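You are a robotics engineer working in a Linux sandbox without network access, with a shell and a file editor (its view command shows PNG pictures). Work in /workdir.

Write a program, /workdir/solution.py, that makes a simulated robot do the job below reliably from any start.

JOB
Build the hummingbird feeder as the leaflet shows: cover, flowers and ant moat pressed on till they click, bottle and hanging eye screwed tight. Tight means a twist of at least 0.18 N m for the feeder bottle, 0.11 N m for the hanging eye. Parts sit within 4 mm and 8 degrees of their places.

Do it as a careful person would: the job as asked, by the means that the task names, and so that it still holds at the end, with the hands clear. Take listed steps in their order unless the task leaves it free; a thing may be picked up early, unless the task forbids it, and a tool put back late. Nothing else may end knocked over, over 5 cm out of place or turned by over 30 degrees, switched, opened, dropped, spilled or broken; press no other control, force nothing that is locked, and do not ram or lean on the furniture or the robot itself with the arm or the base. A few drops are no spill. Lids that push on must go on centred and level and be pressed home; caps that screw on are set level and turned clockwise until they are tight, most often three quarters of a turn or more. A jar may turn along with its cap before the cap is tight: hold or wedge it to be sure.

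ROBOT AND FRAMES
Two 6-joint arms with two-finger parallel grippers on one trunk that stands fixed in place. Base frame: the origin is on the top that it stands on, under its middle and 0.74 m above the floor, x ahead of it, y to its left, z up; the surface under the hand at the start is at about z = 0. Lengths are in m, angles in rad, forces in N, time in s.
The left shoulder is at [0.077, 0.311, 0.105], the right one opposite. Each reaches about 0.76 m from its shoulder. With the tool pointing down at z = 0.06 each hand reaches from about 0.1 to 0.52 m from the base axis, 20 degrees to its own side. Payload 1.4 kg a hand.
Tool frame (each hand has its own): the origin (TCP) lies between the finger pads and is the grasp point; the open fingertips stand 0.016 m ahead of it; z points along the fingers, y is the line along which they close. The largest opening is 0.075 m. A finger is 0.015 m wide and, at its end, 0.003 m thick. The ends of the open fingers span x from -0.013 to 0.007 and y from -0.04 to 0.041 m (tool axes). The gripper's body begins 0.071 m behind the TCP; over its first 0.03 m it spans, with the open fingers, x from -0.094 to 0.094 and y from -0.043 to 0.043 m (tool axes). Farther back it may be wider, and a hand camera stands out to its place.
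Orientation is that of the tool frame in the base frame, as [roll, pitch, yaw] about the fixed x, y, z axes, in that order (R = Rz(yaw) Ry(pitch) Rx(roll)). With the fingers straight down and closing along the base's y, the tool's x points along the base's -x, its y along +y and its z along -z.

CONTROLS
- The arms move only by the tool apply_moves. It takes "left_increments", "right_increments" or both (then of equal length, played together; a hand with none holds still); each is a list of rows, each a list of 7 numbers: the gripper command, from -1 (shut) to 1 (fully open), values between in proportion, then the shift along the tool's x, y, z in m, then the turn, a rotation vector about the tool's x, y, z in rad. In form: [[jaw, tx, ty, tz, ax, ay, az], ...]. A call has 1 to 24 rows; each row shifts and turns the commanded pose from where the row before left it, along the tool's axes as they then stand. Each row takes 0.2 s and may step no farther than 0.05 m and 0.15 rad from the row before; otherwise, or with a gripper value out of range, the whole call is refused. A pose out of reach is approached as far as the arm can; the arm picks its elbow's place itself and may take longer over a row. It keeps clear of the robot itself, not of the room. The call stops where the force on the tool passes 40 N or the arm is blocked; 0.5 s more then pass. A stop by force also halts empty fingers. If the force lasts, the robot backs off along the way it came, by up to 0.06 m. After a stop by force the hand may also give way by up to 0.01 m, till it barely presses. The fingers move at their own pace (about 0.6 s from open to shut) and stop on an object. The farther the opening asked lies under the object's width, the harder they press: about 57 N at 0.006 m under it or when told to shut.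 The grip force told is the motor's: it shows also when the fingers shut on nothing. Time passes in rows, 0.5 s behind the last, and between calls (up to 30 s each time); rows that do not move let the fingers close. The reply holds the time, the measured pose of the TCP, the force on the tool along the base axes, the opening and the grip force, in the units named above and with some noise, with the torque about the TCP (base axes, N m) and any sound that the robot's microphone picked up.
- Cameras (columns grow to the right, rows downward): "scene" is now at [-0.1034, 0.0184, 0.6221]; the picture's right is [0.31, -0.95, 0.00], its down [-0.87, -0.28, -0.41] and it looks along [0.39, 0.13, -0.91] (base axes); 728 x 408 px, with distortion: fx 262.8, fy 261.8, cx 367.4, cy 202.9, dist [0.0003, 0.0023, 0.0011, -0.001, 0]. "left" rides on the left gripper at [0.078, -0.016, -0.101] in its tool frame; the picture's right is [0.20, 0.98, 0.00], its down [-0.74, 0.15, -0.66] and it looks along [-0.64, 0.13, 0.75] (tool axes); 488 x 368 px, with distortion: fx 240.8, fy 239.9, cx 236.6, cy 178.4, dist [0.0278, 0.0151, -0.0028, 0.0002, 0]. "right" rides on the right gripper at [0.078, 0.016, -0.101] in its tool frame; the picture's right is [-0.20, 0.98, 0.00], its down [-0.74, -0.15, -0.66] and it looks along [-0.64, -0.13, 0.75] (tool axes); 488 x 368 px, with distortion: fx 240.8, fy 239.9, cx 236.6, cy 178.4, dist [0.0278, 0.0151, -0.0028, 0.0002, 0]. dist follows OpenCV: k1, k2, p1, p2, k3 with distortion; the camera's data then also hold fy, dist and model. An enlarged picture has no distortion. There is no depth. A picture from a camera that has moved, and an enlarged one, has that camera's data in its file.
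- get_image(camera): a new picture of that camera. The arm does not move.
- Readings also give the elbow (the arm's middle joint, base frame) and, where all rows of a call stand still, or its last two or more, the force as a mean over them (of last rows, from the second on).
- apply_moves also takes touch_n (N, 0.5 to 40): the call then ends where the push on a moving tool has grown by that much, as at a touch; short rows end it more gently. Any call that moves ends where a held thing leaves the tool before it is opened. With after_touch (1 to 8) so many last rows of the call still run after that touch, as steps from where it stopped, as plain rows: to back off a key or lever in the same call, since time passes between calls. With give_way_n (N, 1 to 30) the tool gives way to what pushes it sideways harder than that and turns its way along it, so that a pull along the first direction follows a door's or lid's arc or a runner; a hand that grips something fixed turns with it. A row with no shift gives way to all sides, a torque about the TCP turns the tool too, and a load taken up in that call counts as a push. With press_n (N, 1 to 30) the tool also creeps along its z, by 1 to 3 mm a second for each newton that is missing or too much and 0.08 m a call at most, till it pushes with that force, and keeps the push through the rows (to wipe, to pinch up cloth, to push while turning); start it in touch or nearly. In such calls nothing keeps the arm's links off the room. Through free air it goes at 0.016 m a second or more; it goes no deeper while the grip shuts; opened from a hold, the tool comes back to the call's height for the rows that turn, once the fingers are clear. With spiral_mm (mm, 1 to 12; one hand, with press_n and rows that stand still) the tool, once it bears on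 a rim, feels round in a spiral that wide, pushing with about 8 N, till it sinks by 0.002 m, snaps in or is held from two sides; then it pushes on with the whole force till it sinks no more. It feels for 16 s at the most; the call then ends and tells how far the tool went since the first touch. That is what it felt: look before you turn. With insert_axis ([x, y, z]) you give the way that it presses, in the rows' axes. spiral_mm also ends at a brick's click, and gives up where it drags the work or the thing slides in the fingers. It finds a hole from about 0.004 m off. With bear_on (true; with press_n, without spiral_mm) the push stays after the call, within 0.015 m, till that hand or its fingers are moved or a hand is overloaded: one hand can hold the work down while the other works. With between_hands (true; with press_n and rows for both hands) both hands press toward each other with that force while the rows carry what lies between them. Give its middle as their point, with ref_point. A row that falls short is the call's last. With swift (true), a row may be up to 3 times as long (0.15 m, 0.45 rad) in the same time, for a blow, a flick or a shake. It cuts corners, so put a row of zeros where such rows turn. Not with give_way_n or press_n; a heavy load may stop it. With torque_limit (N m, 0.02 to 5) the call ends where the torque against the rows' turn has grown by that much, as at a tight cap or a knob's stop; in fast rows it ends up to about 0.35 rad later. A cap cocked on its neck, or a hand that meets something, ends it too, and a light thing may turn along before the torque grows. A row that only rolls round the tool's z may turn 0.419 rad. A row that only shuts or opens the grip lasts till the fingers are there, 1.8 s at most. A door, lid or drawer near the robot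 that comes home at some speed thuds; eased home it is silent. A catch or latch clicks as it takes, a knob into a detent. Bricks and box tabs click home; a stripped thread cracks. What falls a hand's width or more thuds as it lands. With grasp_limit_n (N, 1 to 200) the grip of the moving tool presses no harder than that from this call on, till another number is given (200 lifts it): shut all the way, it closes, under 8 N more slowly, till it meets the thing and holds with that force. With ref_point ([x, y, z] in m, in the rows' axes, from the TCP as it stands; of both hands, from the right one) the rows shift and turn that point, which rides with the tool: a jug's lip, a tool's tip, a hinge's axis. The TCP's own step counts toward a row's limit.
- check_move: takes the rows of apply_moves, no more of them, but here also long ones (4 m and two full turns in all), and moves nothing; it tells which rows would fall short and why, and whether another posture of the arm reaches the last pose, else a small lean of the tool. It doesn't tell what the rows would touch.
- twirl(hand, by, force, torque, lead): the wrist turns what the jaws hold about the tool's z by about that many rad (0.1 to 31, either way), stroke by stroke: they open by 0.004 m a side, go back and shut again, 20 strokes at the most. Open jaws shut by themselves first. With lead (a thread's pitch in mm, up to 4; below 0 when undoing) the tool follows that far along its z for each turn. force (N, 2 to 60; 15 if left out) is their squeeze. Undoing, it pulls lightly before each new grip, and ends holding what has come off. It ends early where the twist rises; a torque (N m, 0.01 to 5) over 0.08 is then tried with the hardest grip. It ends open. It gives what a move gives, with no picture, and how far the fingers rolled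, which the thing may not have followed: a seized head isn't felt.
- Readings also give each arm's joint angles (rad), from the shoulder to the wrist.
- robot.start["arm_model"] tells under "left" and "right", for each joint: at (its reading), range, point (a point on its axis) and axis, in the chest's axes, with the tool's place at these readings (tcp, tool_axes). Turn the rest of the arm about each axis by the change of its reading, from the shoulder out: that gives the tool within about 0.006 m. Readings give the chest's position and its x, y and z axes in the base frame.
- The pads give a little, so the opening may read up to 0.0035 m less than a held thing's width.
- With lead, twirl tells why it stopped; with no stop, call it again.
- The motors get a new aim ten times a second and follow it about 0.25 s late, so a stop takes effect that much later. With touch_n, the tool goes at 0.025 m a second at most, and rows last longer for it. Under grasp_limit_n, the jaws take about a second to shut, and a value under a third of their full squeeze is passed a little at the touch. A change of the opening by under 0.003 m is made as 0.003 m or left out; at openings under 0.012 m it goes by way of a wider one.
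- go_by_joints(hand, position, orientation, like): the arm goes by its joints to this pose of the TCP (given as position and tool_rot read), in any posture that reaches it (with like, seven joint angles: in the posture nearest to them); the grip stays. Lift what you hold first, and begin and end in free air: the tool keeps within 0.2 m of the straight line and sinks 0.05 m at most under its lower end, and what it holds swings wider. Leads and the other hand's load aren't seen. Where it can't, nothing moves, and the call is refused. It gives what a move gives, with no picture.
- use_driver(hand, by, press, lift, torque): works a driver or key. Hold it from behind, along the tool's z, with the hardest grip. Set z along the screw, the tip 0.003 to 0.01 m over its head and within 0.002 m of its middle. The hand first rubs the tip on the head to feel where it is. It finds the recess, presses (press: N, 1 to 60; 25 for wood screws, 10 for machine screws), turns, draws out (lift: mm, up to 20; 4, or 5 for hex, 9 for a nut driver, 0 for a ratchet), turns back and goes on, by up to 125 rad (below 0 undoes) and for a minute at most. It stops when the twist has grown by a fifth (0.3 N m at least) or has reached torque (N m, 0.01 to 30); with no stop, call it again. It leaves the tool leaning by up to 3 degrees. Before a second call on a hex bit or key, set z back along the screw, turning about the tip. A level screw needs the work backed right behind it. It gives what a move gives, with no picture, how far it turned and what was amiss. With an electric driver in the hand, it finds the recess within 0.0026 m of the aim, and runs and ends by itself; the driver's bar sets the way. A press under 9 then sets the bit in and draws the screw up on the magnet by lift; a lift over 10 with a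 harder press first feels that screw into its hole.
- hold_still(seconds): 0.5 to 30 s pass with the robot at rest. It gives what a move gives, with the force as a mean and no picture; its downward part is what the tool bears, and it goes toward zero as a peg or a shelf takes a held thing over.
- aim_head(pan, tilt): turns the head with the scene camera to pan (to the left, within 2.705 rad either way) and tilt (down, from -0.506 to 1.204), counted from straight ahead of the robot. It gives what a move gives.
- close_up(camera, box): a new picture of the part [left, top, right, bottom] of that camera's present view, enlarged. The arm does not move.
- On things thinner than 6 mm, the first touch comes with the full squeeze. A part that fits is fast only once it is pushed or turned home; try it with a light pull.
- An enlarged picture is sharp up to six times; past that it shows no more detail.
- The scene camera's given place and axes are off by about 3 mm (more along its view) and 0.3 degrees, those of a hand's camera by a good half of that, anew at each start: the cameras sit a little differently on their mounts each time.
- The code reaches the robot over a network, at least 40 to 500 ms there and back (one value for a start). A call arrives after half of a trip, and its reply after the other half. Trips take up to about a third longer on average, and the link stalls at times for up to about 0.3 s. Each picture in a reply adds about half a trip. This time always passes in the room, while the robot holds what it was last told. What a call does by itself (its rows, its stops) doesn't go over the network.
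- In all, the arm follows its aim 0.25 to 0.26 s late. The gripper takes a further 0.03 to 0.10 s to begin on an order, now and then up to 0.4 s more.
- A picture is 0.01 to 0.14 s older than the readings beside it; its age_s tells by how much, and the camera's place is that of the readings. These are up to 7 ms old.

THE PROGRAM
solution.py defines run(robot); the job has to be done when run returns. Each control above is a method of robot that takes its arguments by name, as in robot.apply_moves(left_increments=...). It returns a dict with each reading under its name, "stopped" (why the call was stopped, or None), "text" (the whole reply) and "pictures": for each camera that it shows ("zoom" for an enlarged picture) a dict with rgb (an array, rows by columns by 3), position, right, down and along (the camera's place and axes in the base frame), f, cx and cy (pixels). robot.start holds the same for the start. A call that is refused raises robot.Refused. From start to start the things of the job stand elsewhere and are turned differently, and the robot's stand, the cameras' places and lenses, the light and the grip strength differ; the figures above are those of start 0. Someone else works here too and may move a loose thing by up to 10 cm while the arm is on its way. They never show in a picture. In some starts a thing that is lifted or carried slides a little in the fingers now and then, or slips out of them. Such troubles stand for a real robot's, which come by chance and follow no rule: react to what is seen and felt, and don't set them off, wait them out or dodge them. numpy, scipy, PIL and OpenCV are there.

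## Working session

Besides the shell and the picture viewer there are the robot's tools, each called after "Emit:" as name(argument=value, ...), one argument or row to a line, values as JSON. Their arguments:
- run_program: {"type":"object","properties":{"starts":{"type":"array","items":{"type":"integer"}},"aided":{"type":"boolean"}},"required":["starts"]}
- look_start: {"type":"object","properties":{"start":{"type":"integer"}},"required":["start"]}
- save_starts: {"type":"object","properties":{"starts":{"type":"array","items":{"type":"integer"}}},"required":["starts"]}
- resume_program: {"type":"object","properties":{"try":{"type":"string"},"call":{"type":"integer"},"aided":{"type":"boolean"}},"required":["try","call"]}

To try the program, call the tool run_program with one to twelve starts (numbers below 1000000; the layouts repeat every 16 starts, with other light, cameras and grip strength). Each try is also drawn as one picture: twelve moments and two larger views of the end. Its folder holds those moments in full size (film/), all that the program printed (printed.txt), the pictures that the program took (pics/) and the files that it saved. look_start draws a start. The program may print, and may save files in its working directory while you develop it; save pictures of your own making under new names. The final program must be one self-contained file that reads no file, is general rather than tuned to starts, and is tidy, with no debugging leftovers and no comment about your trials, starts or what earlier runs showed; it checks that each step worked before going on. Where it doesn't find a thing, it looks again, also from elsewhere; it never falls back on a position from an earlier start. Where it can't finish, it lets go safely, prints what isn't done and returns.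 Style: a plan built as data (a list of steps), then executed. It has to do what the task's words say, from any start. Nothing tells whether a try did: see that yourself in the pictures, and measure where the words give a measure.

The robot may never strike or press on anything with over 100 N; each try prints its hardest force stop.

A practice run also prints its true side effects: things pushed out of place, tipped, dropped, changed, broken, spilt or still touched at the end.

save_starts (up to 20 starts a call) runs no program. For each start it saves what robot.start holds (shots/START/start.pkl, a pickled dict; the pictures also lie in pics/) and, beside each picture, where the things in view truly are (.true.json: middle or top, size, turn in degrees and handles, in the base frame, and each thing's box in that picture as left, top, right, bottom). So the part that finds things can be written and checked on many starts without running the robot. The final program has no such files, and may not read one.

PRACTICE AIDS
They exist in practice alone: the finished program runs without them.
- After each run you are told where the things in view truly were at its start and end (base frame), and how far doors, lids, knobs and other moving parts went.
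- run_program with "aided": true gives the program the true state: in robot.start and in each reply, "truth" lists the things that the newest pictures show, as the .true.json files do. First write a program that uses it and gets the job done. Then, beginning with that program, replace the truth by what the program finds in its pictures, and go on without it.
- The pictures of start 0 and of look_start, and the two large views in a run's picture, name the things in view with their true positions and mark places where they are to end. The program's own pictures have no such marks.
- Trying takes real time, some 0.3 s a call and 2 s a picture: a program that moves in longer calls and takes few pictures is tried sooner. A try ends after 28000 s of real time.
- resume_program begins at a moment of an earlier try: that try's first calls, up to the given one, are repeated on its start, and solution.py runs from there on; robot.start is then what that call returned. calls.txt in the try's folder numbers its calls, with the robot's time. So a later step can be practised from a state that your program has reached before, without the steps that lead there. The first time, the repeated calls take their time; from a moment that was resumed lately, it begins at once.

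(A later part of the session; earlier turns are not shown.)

```bash
cd /workdir && ls && wc -l src/*.py && cat solution.py && diff -rq src tmp/src_034
```

```text
dev
mont.py
pics
runs
shots
solution.py
src
start0
tmp
   266 src/a_geometry.py
   189 src/b_parts.py
   196 src/c_vision.py
   153 src/d_belief.py
   227 src/e_arm.py
   212 src/f_sight.py
   208 src/g_motion.py
    95 src/h_setup.py
   278 src/i_hands.py
   120 src/j_fit.py
   105 src/k_screw.py
   264 src/l_plan.py
  2313 total
import sys;sys.path.insert(0,'/workdir/dev')
from dev import *
from l_plan import *
DEV.maxfails=9
Only in src: __pycache__
```

```bash
cd /workdir && cat src/a_geometry.py src/b_parts.py
```

```text
import itertools
from contextlib import suppress
from dataclasses import dataclass, field
from functools import lru_cache

import cv2
import numpy as np
from scipy.optimize import least_squares
from scipy.spatial import ConvexHull
from scipy.spatial.transform import Rotation

MM = 0.001
DEG = np.pi / 180
UP = np.array([0.0, 0.0, 1.0])


# --------------------------------------------------------------------------------------
# Rigid motions
# --------------------------------------------------------------------------------------

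def rot(vector):
    return cv2.Rodrigues(np.asarray(vector, float))[0]


def rotvec(matrix):
    return Rotation.from_matrix(matrix[:3, :3]).as_rotvec()


def pose(place=(0, 0, 0), turn=None):
    T = np.eye(4)
    T[:3, 3] = place
    if turn is not None:
        T[:3, :3] = turn[:3, :3] if np.ndim(turn) == 2 else rot(turn)
    return T


def spin(angle):
    return pose(turn=[0, 0, angle])


def inv(T):
    return pose(-T[:3, :3].T @ T[:3, 3], T[:3, :3].T)


def apply(T, points):
    return np.asarray(points, float) @ T[:3, :3].T + T[:3, 3]


def nudge(T, step):
    """T shifted by step[:3] and turned about its own origin by step[3:], in its parent's axes."""
    return pose(T[:3, 3] + step[:3], rot(step[3:]) @ T[:3, :3])


def gap(A, B):
    """The step for which nudge(A, step) is B."""
    return np.r_[B[:3, 3] - A[:3, 3], rotvec(B[:3, :3] @ A[:3, :3].T)]


def raised(T, height):
    return pose(UP * height) @ T


def skew(v):
    return np.array([[0, -v[2], v[1]], [v[2], 0, -v[0]], [-v[1], v[0], 0.0]])


def norm(v):
    return np.linalg.norm(v, axis=-1)


def unit(v):
    v = np.asarray(v, float)
    return v / np.maximum(norm(v), 1e-12)[..., None]


def wrap(angle, period=2 * np.pi):
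    return (angle + period / 2) % period - period / 2


def heading(T):
    return np.arctan2(T[1, 0] - T[0, 1], T[0, 0] + T[1, 1])


def lean(T):
    return np.arccos(np.clip(T[2, 2], -1, 1))


def around(count, phase=0.0):
    a = phase + 2 * np.pi * np.arange(count) / count
    return np.c_[np.cos(a), np.sin(a), np.zeros(count)]


def grid(reach, step):
    ticks = np.arange(-round(reach / step), round(reach / step) + 1) * step
    return np.array(list(itertools.product(ticks, ticks, [0.0])))


def line_to(A, B, step):
    """Poses along the straight way from A to B, at most a step (m) apart."""
    whole = gap(A, B)
    count = int(max(norm(whole[:3]), 0.2 * norm(whole[3:])) / step) + 1
    return np.array([nudge(A, whole * (k + 1) / count) for k in range(count)])


# --------------------------------------------------------------------------------------
# Shapes: the edges that a thing shows, and the solids that hide edges behind them
# --------------------------------------------------------------------------------------

class Shape:
    """Built in millimetres, used in metres. An edge sample is a point, its tangent, the normals
    of the two faces that meet there, the radius of its rounding, whether it is a crease and
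    whether it has the shape's colour."""

    def __init__(self, colour=None, spacing=1.0):
        self.colour = colour
        self.spacing = spacing
        self.edges = np.zeros((0, 15))
        self.lathes = []
        self.triangles = np.zeros((0, 3, 3))

    def _add(self, frame, points, tangent, first, second, rounding, crease):
        R = frame[:3, :3]
        columns = [apply(frame, points) * MM]
        columns += [np.broadcast_to(v, points.shape) @ R.T for v in (tangent, first, second)]
        columns += [np.full((len(points), 1), float(v)) for v in (rounding * MM, crease, bool(self.colour))]
        self.edges = np.vstack([self.edges, np.hstack(columns)])
        low, high = self.edges[:, :3].min(0), self.edges[:, :3].max(0)
        self.centre = (low + high) / 2
        self.plain = self.edges[:, 14].all()
        self.radius = (norm(self.edges[:, :3] - self.centre) + self.edges[:, 12]).max()

    def line(self, a, b, first, second, rounding=0.0, crease=True, frame=np.eye(4)):
        a, b = np.asarray(a, float), np.asarray(b, float)
        count = int(norm(b - a) / self.spacing + 0.713)
        if count:
            along = (np.arange(count)[:, None] + 0.5) / count
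            self._add(frame, a + along * (b - a), unit(b - a), first, second, rounding, crease)
        return self

    def circle(self, radius, z, first=(0, 1), second=(0, 1), crease=True, frame=np.eye(4)):
        out = around(int(2 * np.pi * radius / self.spacing) + 6)
        self._add(frame, out * radius + UP * z, np.cross(UP, out), out * first[0] + UP * first[1],
                  out * second[0] + UP * second[1], 0, crease)
        return self

    def lathe(self, profile, opaque=True, frame=np.eye(4)):
        """A solid of revolution; the (radius, z) profile runs anticlockwise."""
        corners = np.array(profile, float)
        ends = np.roll(corners, -1, 0)
        normals = unit((ends - corners)[:, ::-1] * [1, -1])
        out, before, after = around(120), around(120, -np.pi / 120), around(120, np.pi / 120)
        for i, (a, b, n) in enumerate(zip(corners, ends, normals)):
            if a[0] > 0:
                self.circle(*a, normals[i - 1], n, normals[i - 1] @ n < 0.85, frame)
            count = int(abs(b[1] - a[1]) / self.spacing + 0.213)
            for k in range(count if a[0] + b[0] > 0 else 0):
                r, z = a + (b - a) * (k + 0.5) / count
                self._add(frame, out * r + UP * z, UP * n[0] - out * n[1],
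                          before * n[0] + UP * n[1], after * n[0] + UP * n[1], 0, False)
        if opaque:
            self.lathes.append((np.linalg.inv(pose(frame[:3, 3] * MM, frame)), corners * MM, ends * MM))
        return self

    def loft(self, rings, rounding=0.0, frame=np.eye(4), opaque=True, creased=True):
        """A solid through anticlockwise rings of corners, lowest first, grown by its rounding."""
        rings = np.array(rings, float)
        creased = creased and not rounding
        for k, (low, high) in enumerate(zip(rings, rings[1:])):
            normals = unit(np.cross(np.roll(low, -1, 0) - low, high - low))
            for i, n in enumerate(normals):
                j = (i + 1) % len(low)
                if k == 0:
                    self.line(low[i], low[j], n, -UP, rounding, creased, frame)
                if k == len(rings) - 2:
                    self.line(high[i], high[j], n, UP, rounding, creased, frame)
                crease = creased and normals[i - 1] @ n < 0.5
                self.line(low[i], high[i], normals[i - 1], n, rounding, crease, frame)
            if opaque:
                self.hull(np.vstack([low, high]), frame)
        return self

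    def prism(self, outline, bottom, top, rounding=0.0, frame=np.eye(4), opaque=True):
        return self.loft([[(x, y, z) for x, y in outline] for z in (bottom, top)], rounding, frame, opaque)

    def rod(self, a, b, radius, across):
        """A round bar; across is any direction square to it."""
        sides = around(4)[:, :2] @ [across, unit(np.cross(np.subtract(b, a), across))]
        for i in range(4):
            self.line(a, b, sides[i - 1], sides[i], radius, False)
        corners = around(8)[:, :2] @ sides[:2] * radius * 0.97
        return self.hull(np.vstack([corners + a, corners + b])) if radius > 1 else self

    def box(self, x, y, z, rounding=0.0, frame=np.eye(4)):
        (x0, x1), (y0, y1), (z0, z1) = [(min(v) + rounding, max(v) - rounding) for v in (x, y, z)]
        self.prism([(x0, y0), (x1, y0), (x1, y1), (x0, y1)], z0, z1, rounding, frame, opaque=False)
        return self.block(*[(min(v) + 0.3 * rounding, max(v) - 0.3 * rounding) for v in (x, y, z)], frame)

    def block(self, x, y, z, frame=np.eye(4)):
        return self.hull(list(itertools.product(x, y, z)), frame)

    def hull(self, points, frame=np.eye(4)):
        """A convex solid that hides things but has no edges of its own."""
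        points = apply(frame, points) * MM
        self.triangles = np.vstack([self.triangles, points[ConvexHull(points).simplices]])
        return self

    def outline(self, eye, rows=None):
        """The edges that face an eye: their rows, points, tangents, outward directions and
        whether they lie on the silhouette. A face seen at a grazing angle mirrors its
        surroundings, so its edges are left out."""
        e = self.edges
        sight = unit(eye - e[:, :3])
        facing1, facing2 = (e[:, 6:9] * sight).sum(1), (e[:, 9:12] * sight).sum(1)
        limb = (facing1 > 0) != (facing2 > 0)
        if rows is None:
            mirrors = (np.maximum(facing1, facing2) < 0.22) & ((e[:, 6:9] * e[:, 9:12]).sum(1) < 0.5)
            rows = np.flatnonzero((limb | (e[:, 13] > 0) & (facing1 > 0)) & ~(mirrors & (e[:, 12] < 2 * MM)))
        e, limb = e[rows], limb[rows]
        out = unit(e[:, 6:9] + e[:, 9:12])
        side = unit(np.cross(e[:, 3:6], sight[rows]))
        side *= np.sign((side * out).sum(1))[:, None]
        out = np.where(limb[:, None], side, out)
        return rows, e[:, :3] + out * e[:, 12:13], e[:, 3:6], out, limb

    def hides(self, eye, points):
        """Whether the solids lie between the eye and each point."""
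        hidden = np.zeros(len(points), bool)
        ray = points - eye
        reach = np.clip(ray @ (self.centre - eye) / (ray * ray).sum(1), 0, 1)
        near = np.flatnonzero(norm(eye + ray * reach[:, None] - self.centre) < self.radius + 2 * MM)
        if not len(near):
            return hidden
        with np.errstate(divide="ignore", invalid="ignore"):
            for frame, a, b in self.lathes:
                hidden[near] |= self._meets_lathe(apply(frame, eye), ray[near] @ frame[:3, :3].T, a, b)
            if len(self.triangles):
                hidden[near] |= self._meets_triangles(eye, ray[near])
        return hidden

    @staticmethod
    def _meets_lathe(eye, ray, starts, ends):
        dd, de, ee = (ray[:, :2] ** 2).sum(1), ray[:, :2] @ eye[:2], eye[:2] @ eye[:2]
        met = np.zeros(len(ray), bool)
        for (r0, z0), (r1, z1) in zip(starts, ends):
            if abs(z1 - z0) < 1e-5:
                t = (z0 - eye[2]) / ray[:, 2]
                rr = ee + 2 * t * de + t * t * dd
                met |= (t > 0) & (t < 1) & ((rr - r0 * r0) * (rr - r1 * r1) < 0)
            elif r0 + r1 > 0:
                slope = (r1 - r0) / (z1 - z0)
                u, v = r0 + slope * (eye[2] - z0), slope * ray[:, 2]
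                a, b = dd - v * v, de - u * v
                root = np.sqrt(b * b - a * (ee - u * u))
                for t in ((-b - root) / a, (-b + root) / a):
                    z = eye[2] + t * ray[:, 2]
                    met |= (t > 0) & (t < 1) & ((z - z0) * (z - z1) < 0)
        return met

    def _meets_triangles(self, eye, ray):
        a = self.triangles[:, 0]
        e1, e2, s = self.triangles[:, 1] - a, self.triangles[:, 2] - a, eye - a
        n = np.cross(e1, e2)
        det = -ray @ n.T
        u, v, t = ray @ np.cross(e2, s).T / det, ray @ np.cross(s, e1).T / det, (s * n).sum(1) / det
        return ((u >= 0) & (v >= 0) & (u + v <= 1) & (t > 0) & (t < 1)).any(1)

from a_geometry import *  # BUILD


# --------------------------------------------------------------------------------------
# The feeder's parts and the gripper (millimetres; a part's origin is the middle of its lower mating end)
# --------------------------------------------------------------------------------------

FINGERTIP = 16 * MM
WIDEST = 75 * MM
DOWN = pose(turn=np.diag([-1.0, 1.0, -1.0]))
FINGER_SECTIONS = [(-60, -66, 7.6, 3.5, 28), (-41.3, -53, 7.3, 2.2, 19.2),  # z, x from, to, y from, to
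                   (-12.1, -29, 6.6, 0.4, 7.4), (16, -5.95, 5.95, 0, 2.6)]


@lru_cache(maxsize=16)
def gripper_shape(opening):
    shape = Shape()
    for side in (1, -1):
        rings = []
        for z, x0, x1, inner, outer in FINGER_SECTIONS:
            y0, y1 = sorted(side * (opening / MM / 2 + y) for y in (inner, outer))
            rings.append([(x0, y0, z), (x1, y0, z), (x1, y1, z), (x0, y1, z)])
        shape.loft(rings, creased=False)
    shape.box((-95, 10), (-60, 60), (-110, -63))
    shape.edges = shape.edges[shape.edges[:, 2] > -38 * MM]
    return shape


def dish_shape():
    shape = Shape("red", 1.2).lathe([(0, 0.9), (58, 0.9), (58, 28), (55.8, 28), (55, 27.2), (55, 4),
                                     (8.95, 4), (8.95, 16), (6.95, 18), (0, 18)])
    half = np.array([(55, -12.4), (69.8, -12.4), (69.8, -3.4), (66.2, -3.4), (66.2, -7.4), (59.2, -7.4)])
    for frame in (spin(k * np.pi / 2) for k in range(4)):
        shape.box((55, 78), (-12.35, 12.35), (0, 11.75), frame=frame)
        shape.prism(np.vstack([half, half[::-1] * [1, -1]]), 11.75, 24.85, frame=frame, opaque=False)
        for side in (np.array([1, 1]), np.array([-1, -1])):
            shape.block((55, 69.8), side * (7.4, 12.4), (0, 24.85), frame)
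            shape.block((66.2, 69.8), side * (3.4, 12.4), (0, 24.85), frame)
            shape.block((57, 79), side * (12, 28), (-1, 8), frame)
    return shape


def valve_shape():
    return Shape(None, 0.8).lathe([(9.35, 0), (27, 0), (27, 3.9), (14, 3.9), (14, 18), (10.1, 18), (9.35, 17.2)])


def perch_shape():
    shape = Shape("green", 0.7).box((29.1, 35.9), (-22, 22), (0, 9.8), 1.7)
    return shape.box((0, 31.5), (-2.7, 2.7), (0, 9.7), 0.1).box((-2.9, 2.9), (-6.95, 6.95), (0, 9.8), 0.6)


def cover_shape():
    shape = Shape("red").lathe([(8.7, 6), (51, 6), (51, 0), (54.5, 0), (54.5, 6), (66.5, 6), (66.5, 10), (21, 10),
                                (21, 28.05), (16.25, 28.05), (15.2, 26.7), (15.2, 10.7), (8.7, 10.7)])
    for port in around(4, np.pi / 4) * 42:
        shape.circle(5.1, 10, frame=pose(port))
    return shape


def flower_shape():
    petals = around(48)[:, :2] * (13.6 + 1.76 * around(8)[np.arange(48) % 8, :1])
    shape = Shape("yellow", 0.7).lathe([(0, 0), (4.5, 0), (4.95, 0.5), (4.95, 7.35), (8, 7.35), (8, 16.45), (0, 16.45)])
    shape.prism(petals, 16.45, 18.5, opaque=False)
    for k in range(0, 24, 8):
        shape.hull([(*petals[k + i], z) for i in (-4, -2, 0, 2, 4, 20, 22, 24, 26, 28) for z in (16.45, 18.5)])
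    return shape


def ring_shape(squash=np.eye(4)):
    return Shape("black", 0.6).lathe([(9, 0), (14.5, 0), (14.5, 4), (9, 4)], frame=squash)


def bottle_shape():
    shape = Shape().lathe([(0, 0), (14.7, 0), (14.2, 21.7), (27.65, 36.7), (27.95, 42), (27.95, 87.5), (25.8, 92.4),
                           (13.25, 98.4), (5.75, 98.4), (5.75, 108.5), (4.75, 109.2), (0, 109.2)])
    shape.edges[norm(shape.edges[:, :2]) > 17 * MM, 13] = 0
    shape.colour = "red"
    for z, side in itertools.product((49, 65, 81), (1, -1)):
        shape.circle(28.1, z + 0.75 * side, (1, 0.02 * side), (-1, 0.02 * side), crease=False)
    return shape


def moat_shape():
    return Shape("green", 0.8).lathe([(6.3, 0), (12.95, 0), (12.95, 12), (22.9, 12), (22.9, 15), (25, 15), (25, 32),
                                      (22.2, 32), (22.2, 15), (9, 15), (9, 33), (5, 33), (4.25, 32.2), (4.25, 20),
                                      (0, 20), (0, 12), (6.3, 12)])


def eye_shape():
    shape = Shape("gold", 0.7).lathe([(0, 0), (3.1, 0), (4, 0.9), (4, 10), (8, 10), (8, 14.05), (0, 14.05)])
    loop = around(12)[:, [0, 2, 1]] * 13.07 + UP * 27.95
    for a, b in zip(loop, np.roll(loop, -1, 0)):
        shape.rod(a, b, 2.8, np.array([0.0, 1.0, 0.0]))
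    return shape


NO_WAY = 1e3  # the cost of what cannot be done
BOARD_TOP = 14 * MM
BOARD = Shape(spacing=20).box((-60, 60), (-60, 60), (0, BOARD_TOP / MM - 0.3))


@dataclass
class Grip:
    """A way to hold a part: the middle of the contact, the width there, how far the fingertips
    reach past it, the lowest that they may go, the hand's headings in the part's frame, and
    how ill it suits the fitting of the part."""
    middle: tuple
    width: float
    depth: float
    lowest: float
    headings: tuple = (0.0,)
    handicap: float = 0.0

    def hand(self, turn, slant):
        """The hand's pose in the part's frame; a slant points the fingers away from the camera."""
        depth = self.depth if abs(slant) < 2 else 2
        dip = self.middle[2] - depth * np.cos(slant) - 6 * abs(np.sin(slant))
        middle = (np.array(self.middle) + UP * max(0.0, self.lowest - dip)) * MM
        return pose(middle) @ spin(turn) @ DOWN @ pose(turn=[0, -slant, 0]) @ pose(UP * (depth * MM - FINGERTIP))


@dataclass
class Kind:
    """folds: its rotational symmetry (0 for round). rest: its height where it is laid out.
    bulk: upright cylinders (x, y, radius, top) that enclose it. entry: how far it sinks from
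    first meeting its seat. pitch: that of its thread. soft: it goes oval in a grip. leans: the
    angles (degrees) at which it may come to rest after a fall."""
    name: str
    count: int
    shape: Shape
    folds: int
    rest: float
    bulk: list
    grips: list = field(default_factory=list)
    entry: float = 0.0
    pitch: float = 0.0
    soft: bool = False
    leans: tuple = ()

    @property
    def keyed(self):
        """Whether it matters how it is turned in its seat."""
        return bool(self.folds and not self.pitch)

    @property
    def sunk(self):
        """Whether it is laid out standing in a hole of the board."""
        return bool(self.entry) and 0 < self.rest * MM < BOARD_TOP

    def turns(self, at_seat=False):
        """The turns about its axis that make no difference."""
        count = self.folds if self.keyed or self.folds and not at_seat else 24
        return np.arange(count) * 2 * np.pi / count

    def stances(self, step, fallen):
        """The ways in which it may be turned where it rests, a step (rad) apart."""
        period = 2 * np.pi / self.folds if self.folds else step
        stances = []
        for angle in (0, *self.leans) if fallen else (0,):
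            tipped = pose(turn=[angle * DEG, 0, 0])
            rolls = np.arange(4) * period / 4 if angle % 180 and self.keyed else [0.0]
            headings = np.arange(0, (2 * np.pi if angle % 180 else period) - 1e-6, step)
            stances += [spin(turn) @ tipped @ spin(roll) for turn in headings for roll in rolls]
        return stances


KINDS = {kind.name: kind for kind in [
    Kind("dish", 1, dish_shape(), 4, 6, [(0, 0, 58, 28)] + [(x, y, 16, 25) for x, y, _ in around(4) * 58]),
    Kind("cover", 1, cover_shape(), 4, 0, [(0, 0, 66.5, 10), (0, 0, 21, 28)],
         [Grip((0, 0, 21), 41, 8, 12.5, tuple(np.arange(6) * np.pi / 12))], entry=6, leans=(15,)),
    Kind("moat", 1, moat_shape(), 0, 0, [(0, 0, 25, 33)],
         [Grip((0, 0, 24), 50, 9, 12)], entry=11.5, leans=(25, 51, 90, 155, 180)),
    Kind("valve", 1, valve_shape(), 0, 0, [(0, 0, 27, 4), (0, 0, 14, 18)],
         [Grip((0, 0, 13), 28, 7, 6)], entry=14, leans=(25,)),
    Kind("bottle", 1, bottle_shape(), 0, 4, [(0, 0, 28.5, 98), (0, 0, 6, 109)],
         [Grip((0, 0, 68), 55.5, 12, 45)], entry=15, pitch=3, leans=(90,)),
    Kind("perch", 4, perch_shape(), 1, 0, [(0, 0, 8, 10), (17, 0, 8, 10), (32, -12, 10, 10), (32, 12, 10, 10)],
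         [Grip((32.5, 13, 5), 6.8, 4, 1, (np.pi / 2,)), Grip((32.5, -13, 5), 6.8, 4, 1, (-np.pi / 2,)),
          Grip((18, 0, 5), 5.4, 4, 1, (np.pi,), NO_WAY), Grip((14, 0, 5), 5.4, 4, 1, (0.0,), NO_WAY)],
         entry=13, leans=(25,)),
    Kind("flower", 4, flower_shape(), 6, 6, [(0, 0, 15, 19)],
         [Grip((0, 0, 17.5), 28, 6, 10.5), Grip((0, 0, 17.5), 29.5, 6, 10.5, (np.pi / 6,), 4),
          Grip((0, 0, 9.5), 16, 2, 0, (0.0, np.pi / 6), NO_WAY)], entry=7.4, leans=(58, 180)),
    Kind("ring", 1, ring_shape(), 0, 21, [(0, 0, 14.5, 4)],
         [Grip((0, 0, 3), 29, 2, 1)], entry=17.5, soft=True, leans=(25, 50)),
    Kind("eye", 1, eye_shape(), 2, 4, [(0, 0, 16.5, 45)],
         [Grip((0, 0, 32), 5.7, 10, 15), Grip((0, 0, 28), 31.5, 5.5, 15, (np.pi / 2,), NO_WAY),
          Grip((0, 0, 28), 31.5, 2, 15, (np.pi / 2,), 5)], entry=10, pitch=1.25, leans=(95,)),
]}
```

```bash
cd /workdir && cat src/l_plan.py
```

```text
from k_screw import *  # BUILD


# --------------------------------------------------------------------------------------
# Carrying out a step of the leaflet
# --------------------------------------------------------------------------------------

ATTEMPTS = 8


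class Assembly(Screwing):
    snaps_due = 0  # how many snap joints the fitted parts have
    seat = None  # the one being worked on

    def let_down(self, arm, seat, step):
        """For a part that simply rests in its seat."""
        self.enter(arm, seat)
        self.lower(arm, seat, -2 * MM)
        for force in (5, 10):
            if self.measure(arm, seat)[2] > 1.5 * MM:
                self.push(arm, force, arm.load.pose[:3, 3])

    def drop_in(self, arm, seat, step):
        """For a part whose seat lies deeper than the fingers can follow."""
        mouth = arm.load.kind.entry * MM
        self.measure(arm, seat)
        self.lower(arm, seat, mouth + 3 * MM)
        self.hover(arm, seat, 3 * MM, deviations(0.4, 1.5, 0.9, 8), 5)
        self.dip(arm, seat, 0.0)

    def snap_on(self, arm, seat, step):
        self.enter(arm, seat)
        self.lower(arm, seat, 0.0)
        self.measure(arm, seat)
        if not self.press(arm, self.snaps_due + 1):
            raise Failure(f"the {arm.load.name} did not click")

    def screw_in(self, arm, seat, step):
        self.enter(arm, seat)
        self.screw(arm, seat, step.twist)
        if self.snaps < self.snaps_due and not self.press(arm, self.snaps_due):
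            raise Failure(f"the {seat.host.name} has come loose")

    def pair_off(self, name, seats):
        """The part and seat to begin with, if each part is to go where it gets most easily."""
        things = [thing for thing in self.all(name) if thing.found and not thing.fitted]
        if not things:
            raise Failure(f"no {name} can be found")
        origins = [[self.efforts(arm, thing, thing.pose) for arm in self.arms] for thing in things]
        targets = [[self.efforts(arm, things[0], seat.goal(things[0]), True) for arm in self.arms] for seat in seats]
        costs = np.array([[self.transfer(things[0], origin, target)[0] for target in targets] for origin in origins])
        order = min(itertools.permutations(range(len(seats)), len(things)),
                    key=lambda order: costs[range(len(things)), order].clip(0, 3 + RELAY_COST).sum())
        first = costs[range(len(things)), order].argmin()
        return things[first], seats[order[first]]

    def fetch(self, thing, seat):
        """Get a part into a hand that can fit it; returns that arm."""
        for _ in range(4):
            cost, arm, hold, spot = self.next_carry(thing, seat.goal(thing))
            DEV.note("CARRY", thing.name, cost, arm.name, hold.slant, spot is not None)  # DEV
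            if cost >= NO_WAY + 15:
                break
            self.pick(arm, thing, hold)
            if spot is None:
                return arm
            self.set_down(arm, spot)
        raise Failure(f"neither hand can bring the {thing.name} to its place")

    def retake(self, thing):
        """Take hold of a part that is in its seat but not yet home; returns the arm."""
        efforts = [self.efforts(arm, thing, thing.pose, True) for arm in self.arms]
        cost, arm, hold = self.transfer(thing, efforts, efforts, thing.kind.turns(at_seat=True))
        if cost >= NO_WAY:
            raise Failure(f"neither hand can get at the {thing.name}")
        self.take_hold(arm, thing, hold)
        return arm

    def stand_in(self, arm, seat):
        """Leave the load standing in the mouth of its seat."""
        thing = arm.load
        self.approach(arm, seat)
        self.enter(arm, seat)
        self.lower(arm, seat, 3 * MM)
        self.release(arm, seat.host, arm.hold.opening)
        self.withdraw(arm, thing)

    def approach(self, arm, seat):
        offset = seat.offset(arm.load)
        if norm(offset[:2]) > 8 * MM or norm(offset[3:]) > 25 * DEG or offset[2] > arm.load.kind.entry * MM + 2 * HOVER:
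            self.present(arm, seat)

    def inspect(self, arm, seat):
        """Let the load go and look how it sits."""
        thing = arm.load
        self.release(arm, seat.host, arm.hold.opening)
        self.stop_steadying(self.other(arm))
        self.withdraw(arm, thing)
        if thing.kind.soft:
            thing.place(seat.host, seat.local, deviations(0.5, 2, 3, 1))
        self.find_seat(arm, seat)
        self.locate(arm, thing)
        DEV.note("off", thing.name, seat.offset(thing)[:3] / MM, seat.offset(thing)[3:] / DEG, self.snaps)  # DEV

    def install(self, thing, seat, step):
        arm = next((arm for arm in self.arms if arm.load is thing), None)
        if not arm and thing.spread_from(None)[2, 2] > (3 * MM) ** 2:
            self.hunt(thing)
        if not thing.found:
            raise Failure(f"the {thing.name} cannot be found")
        if arm or not (seat.bears(thing) and (thing.fastened or not step.fastens)):
            tipped = not arm and lean(thing.pose) > 30 * DEG
            arm = arm or (self.retake(thing) if seat.contains(thing) else self.fetch(thing, seat))
            if step.fastens and (tipped or arm.hold.makeshift):
                self.stand_in(arm, seat)
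                arm = self.retake(thing)
            if step.steadied:
                self.steady(self.other(arm), seat.host)
            self.approach(arm, seat)
            step.method(self, arm, seat, step)
            thing.fastened = True
            self.inspect(arm, seat)
        if not seat.bears(thing):
            raise Failure(f"the {thing.name} does not sit in its place")
        thing.attach(seat.host)
        thing.fitted, self.snaps_due = True, max(self.snaps, self.snaps_due)
        for arm in self.arms:
            arm.mishaps.clear()

    def trace_fall(self, arm, seat):
        """Look for a load that has slipped out: in its seat, and then straight below."""
        thing = arm.load
        self.release(arm, None, arm.hold.opening)
        T, entry = thing.pose, thing.kind.entry
        if norm(seat.offset(thing)[:2]) < 8 * MM:
            thing.place(seat.host, inv(seat.host.pose) @ raised(seat.nearest(thing), entry * MM / 4), deviations(1, entry / 4, 3, 4))
        else:
            at_home = norm((thing.centre - thing.home)[:2]) < 20 * MM
            height = thing.kind.rest * MM if at_home else self.ground(thing, thing.centre)
            thing.place(None, raised(T, height - thing.bottom(T)), deviations(2, 2, 3, 8))
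        self.get_clear(arm)
        with suppress(Failure):
            self.locate(arm, thing)

    def let_go(self, arm, seat):
        """Leave the load where it is safe: in its seat if it has got that far, else on the table."""
        thing = arm.load
        if seat.contains(thing):
            self.release(arm, seat.host, arm.hold.opening)
            self.withdraw(arm, thing)
        else:
            self.put_aside(arm)

    def recover(self, seat, afresh):
        """After a failure, bring the hands into the clear and find what is missing. A hand keeps its
        load, unless the part is to be taken afresh."""
        for arm in self.arms:
            self.relax(arm)
            self.stop_steadying(arm)
        dropped = False
        for arm in self.arms:
            if arm.load:
                self.squeeze(arm, SOFT_SQUEEZE if arm.gentle else FULL_SQUEEZE)
                if not self.feels_load(arm):
                    self.trace_fall(arm, seat)
                    dropped = True
                elif not self.look_around(arm.camera, arm.load) or afresh:
                    self.let_go(arm, seat)
            else:
                self.get_clear(arm)
        if self.missing():
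            self.survey(after_fall=dropped or afresh)
        for thing in self.missing():
            self.hunt(thing)

    def carry_out(self, step):
        host = self.all(step.host)[0]
        landmarks = tuple(thing for thing in self.things if thing.name == step.landmarks)
        seats, failures = [Seat(host, place, landmarks) for place in step.places], 0
        thing, self.seat = None, seats[0]
        while seats:
            try:
                if failures:
                    self.recover(self.seat, afresh=failures % 2 == 0)
                if not (thing and thing.found and not thing.fitted):
                    thing, self.seat = self.pair_off(step.part, seats)
                self.install(thing, self.seat, step)
                seats, failures = [seat for seat in seats if seat is not self.seat], 0
                DEV.checkpoint(self, f"{step.part}{len(seats)}")  # DEV
            except Failure as failure:
                failures += 1
                DEV.failed(self, failure)  # DEV
                if failures == ATTEMPTS:
                    raise

    def finish(self):
        """Let go of everything and take the hands away."""
        for arm in self.arms:
            with suppress(Failure):
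                self.stop_steadying(arm)
        for arm in self.arms:
            with suppress(Failure):
                if arm.load and self.feels_load(arm):
                    self.let_go(arm, self.seat)
            with suppress(Failure):
                if arm.load:
                    self.release(arm)
                self.get_clear(arm)
                self.stand_aside(arm)


# --------------------------------------------------------------------------------------
# The plan
# --------------------------------------------------------------------------------------

@dataclass
class Step:
    """Parts of one kind go to their places on a host. twist: the reading (N m) at which a thread is
    tight; it includes the friction of the wrist and of a rubbing collar. steadied: the other hand
    holds the host meanwhile. landmarks: parts that show where a hidden host is."""
    part: str
    host: str
    places: list
    method: object
    twist: float = 0.0
    steadied: bool = False
    landmarks: str = ""

    @property
    def fastens(self):
        return self.method in (Assembly.snap_on, Assembly.screw_in)


def places(height, radius=0.0, count=1, phase=0.0):
    """Poses spaced evenly round a host's axis; lengths in millimetres."""
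    return [spin(phase + 2 * np.pi * k / count) @ pose([radius * MM, 0, height * MM]) for k in range(count)]


PLAN = [
    Step("valve", "dish", places(4), Assembly.let_down),
    Step("perch", "dish", places(11.8, 62.7, 4), Assembly.let_down),
    Step("cover", "dish", places(22.4, phase=3 * DEG), Assembly.snap_on, landmarks="perch"),
    Step("flower", "cover", places(2.6, 42, 4, np.pi / 4), Assembly.snap_on),
    Step("ring", "cover", places(10.2), Assembly.drop_in),
    Step("bottle", "cover", places(13), Assembly.screw_in, twist=0.45),
    Step("moat", "bottle", places(98.4), Assembly.snap_on),
    Step("eye", "moat", places(23), Assembly.screw_in, twist=0.53, steadied=True),
]


def run(robot):
    robot = DEV.begin(robot)  # DEV
    assembly, remaining = Assembly(robot), list(PLAN)
    try:
        assembly.prepare()
        DEV.checkpoint(assembly, "cal")  # DEV
        while remaining:
            assembly.carry_out(remaining[0])
            remaining.pop(0)
    except (Failure, robot.Refused) as failure:
        print(f"Stopped: {failure}. Not done: {', '.join(step.part for step in remaining)}.")
    else:
        print("The feeder is built.")
    assembly.finish()
```

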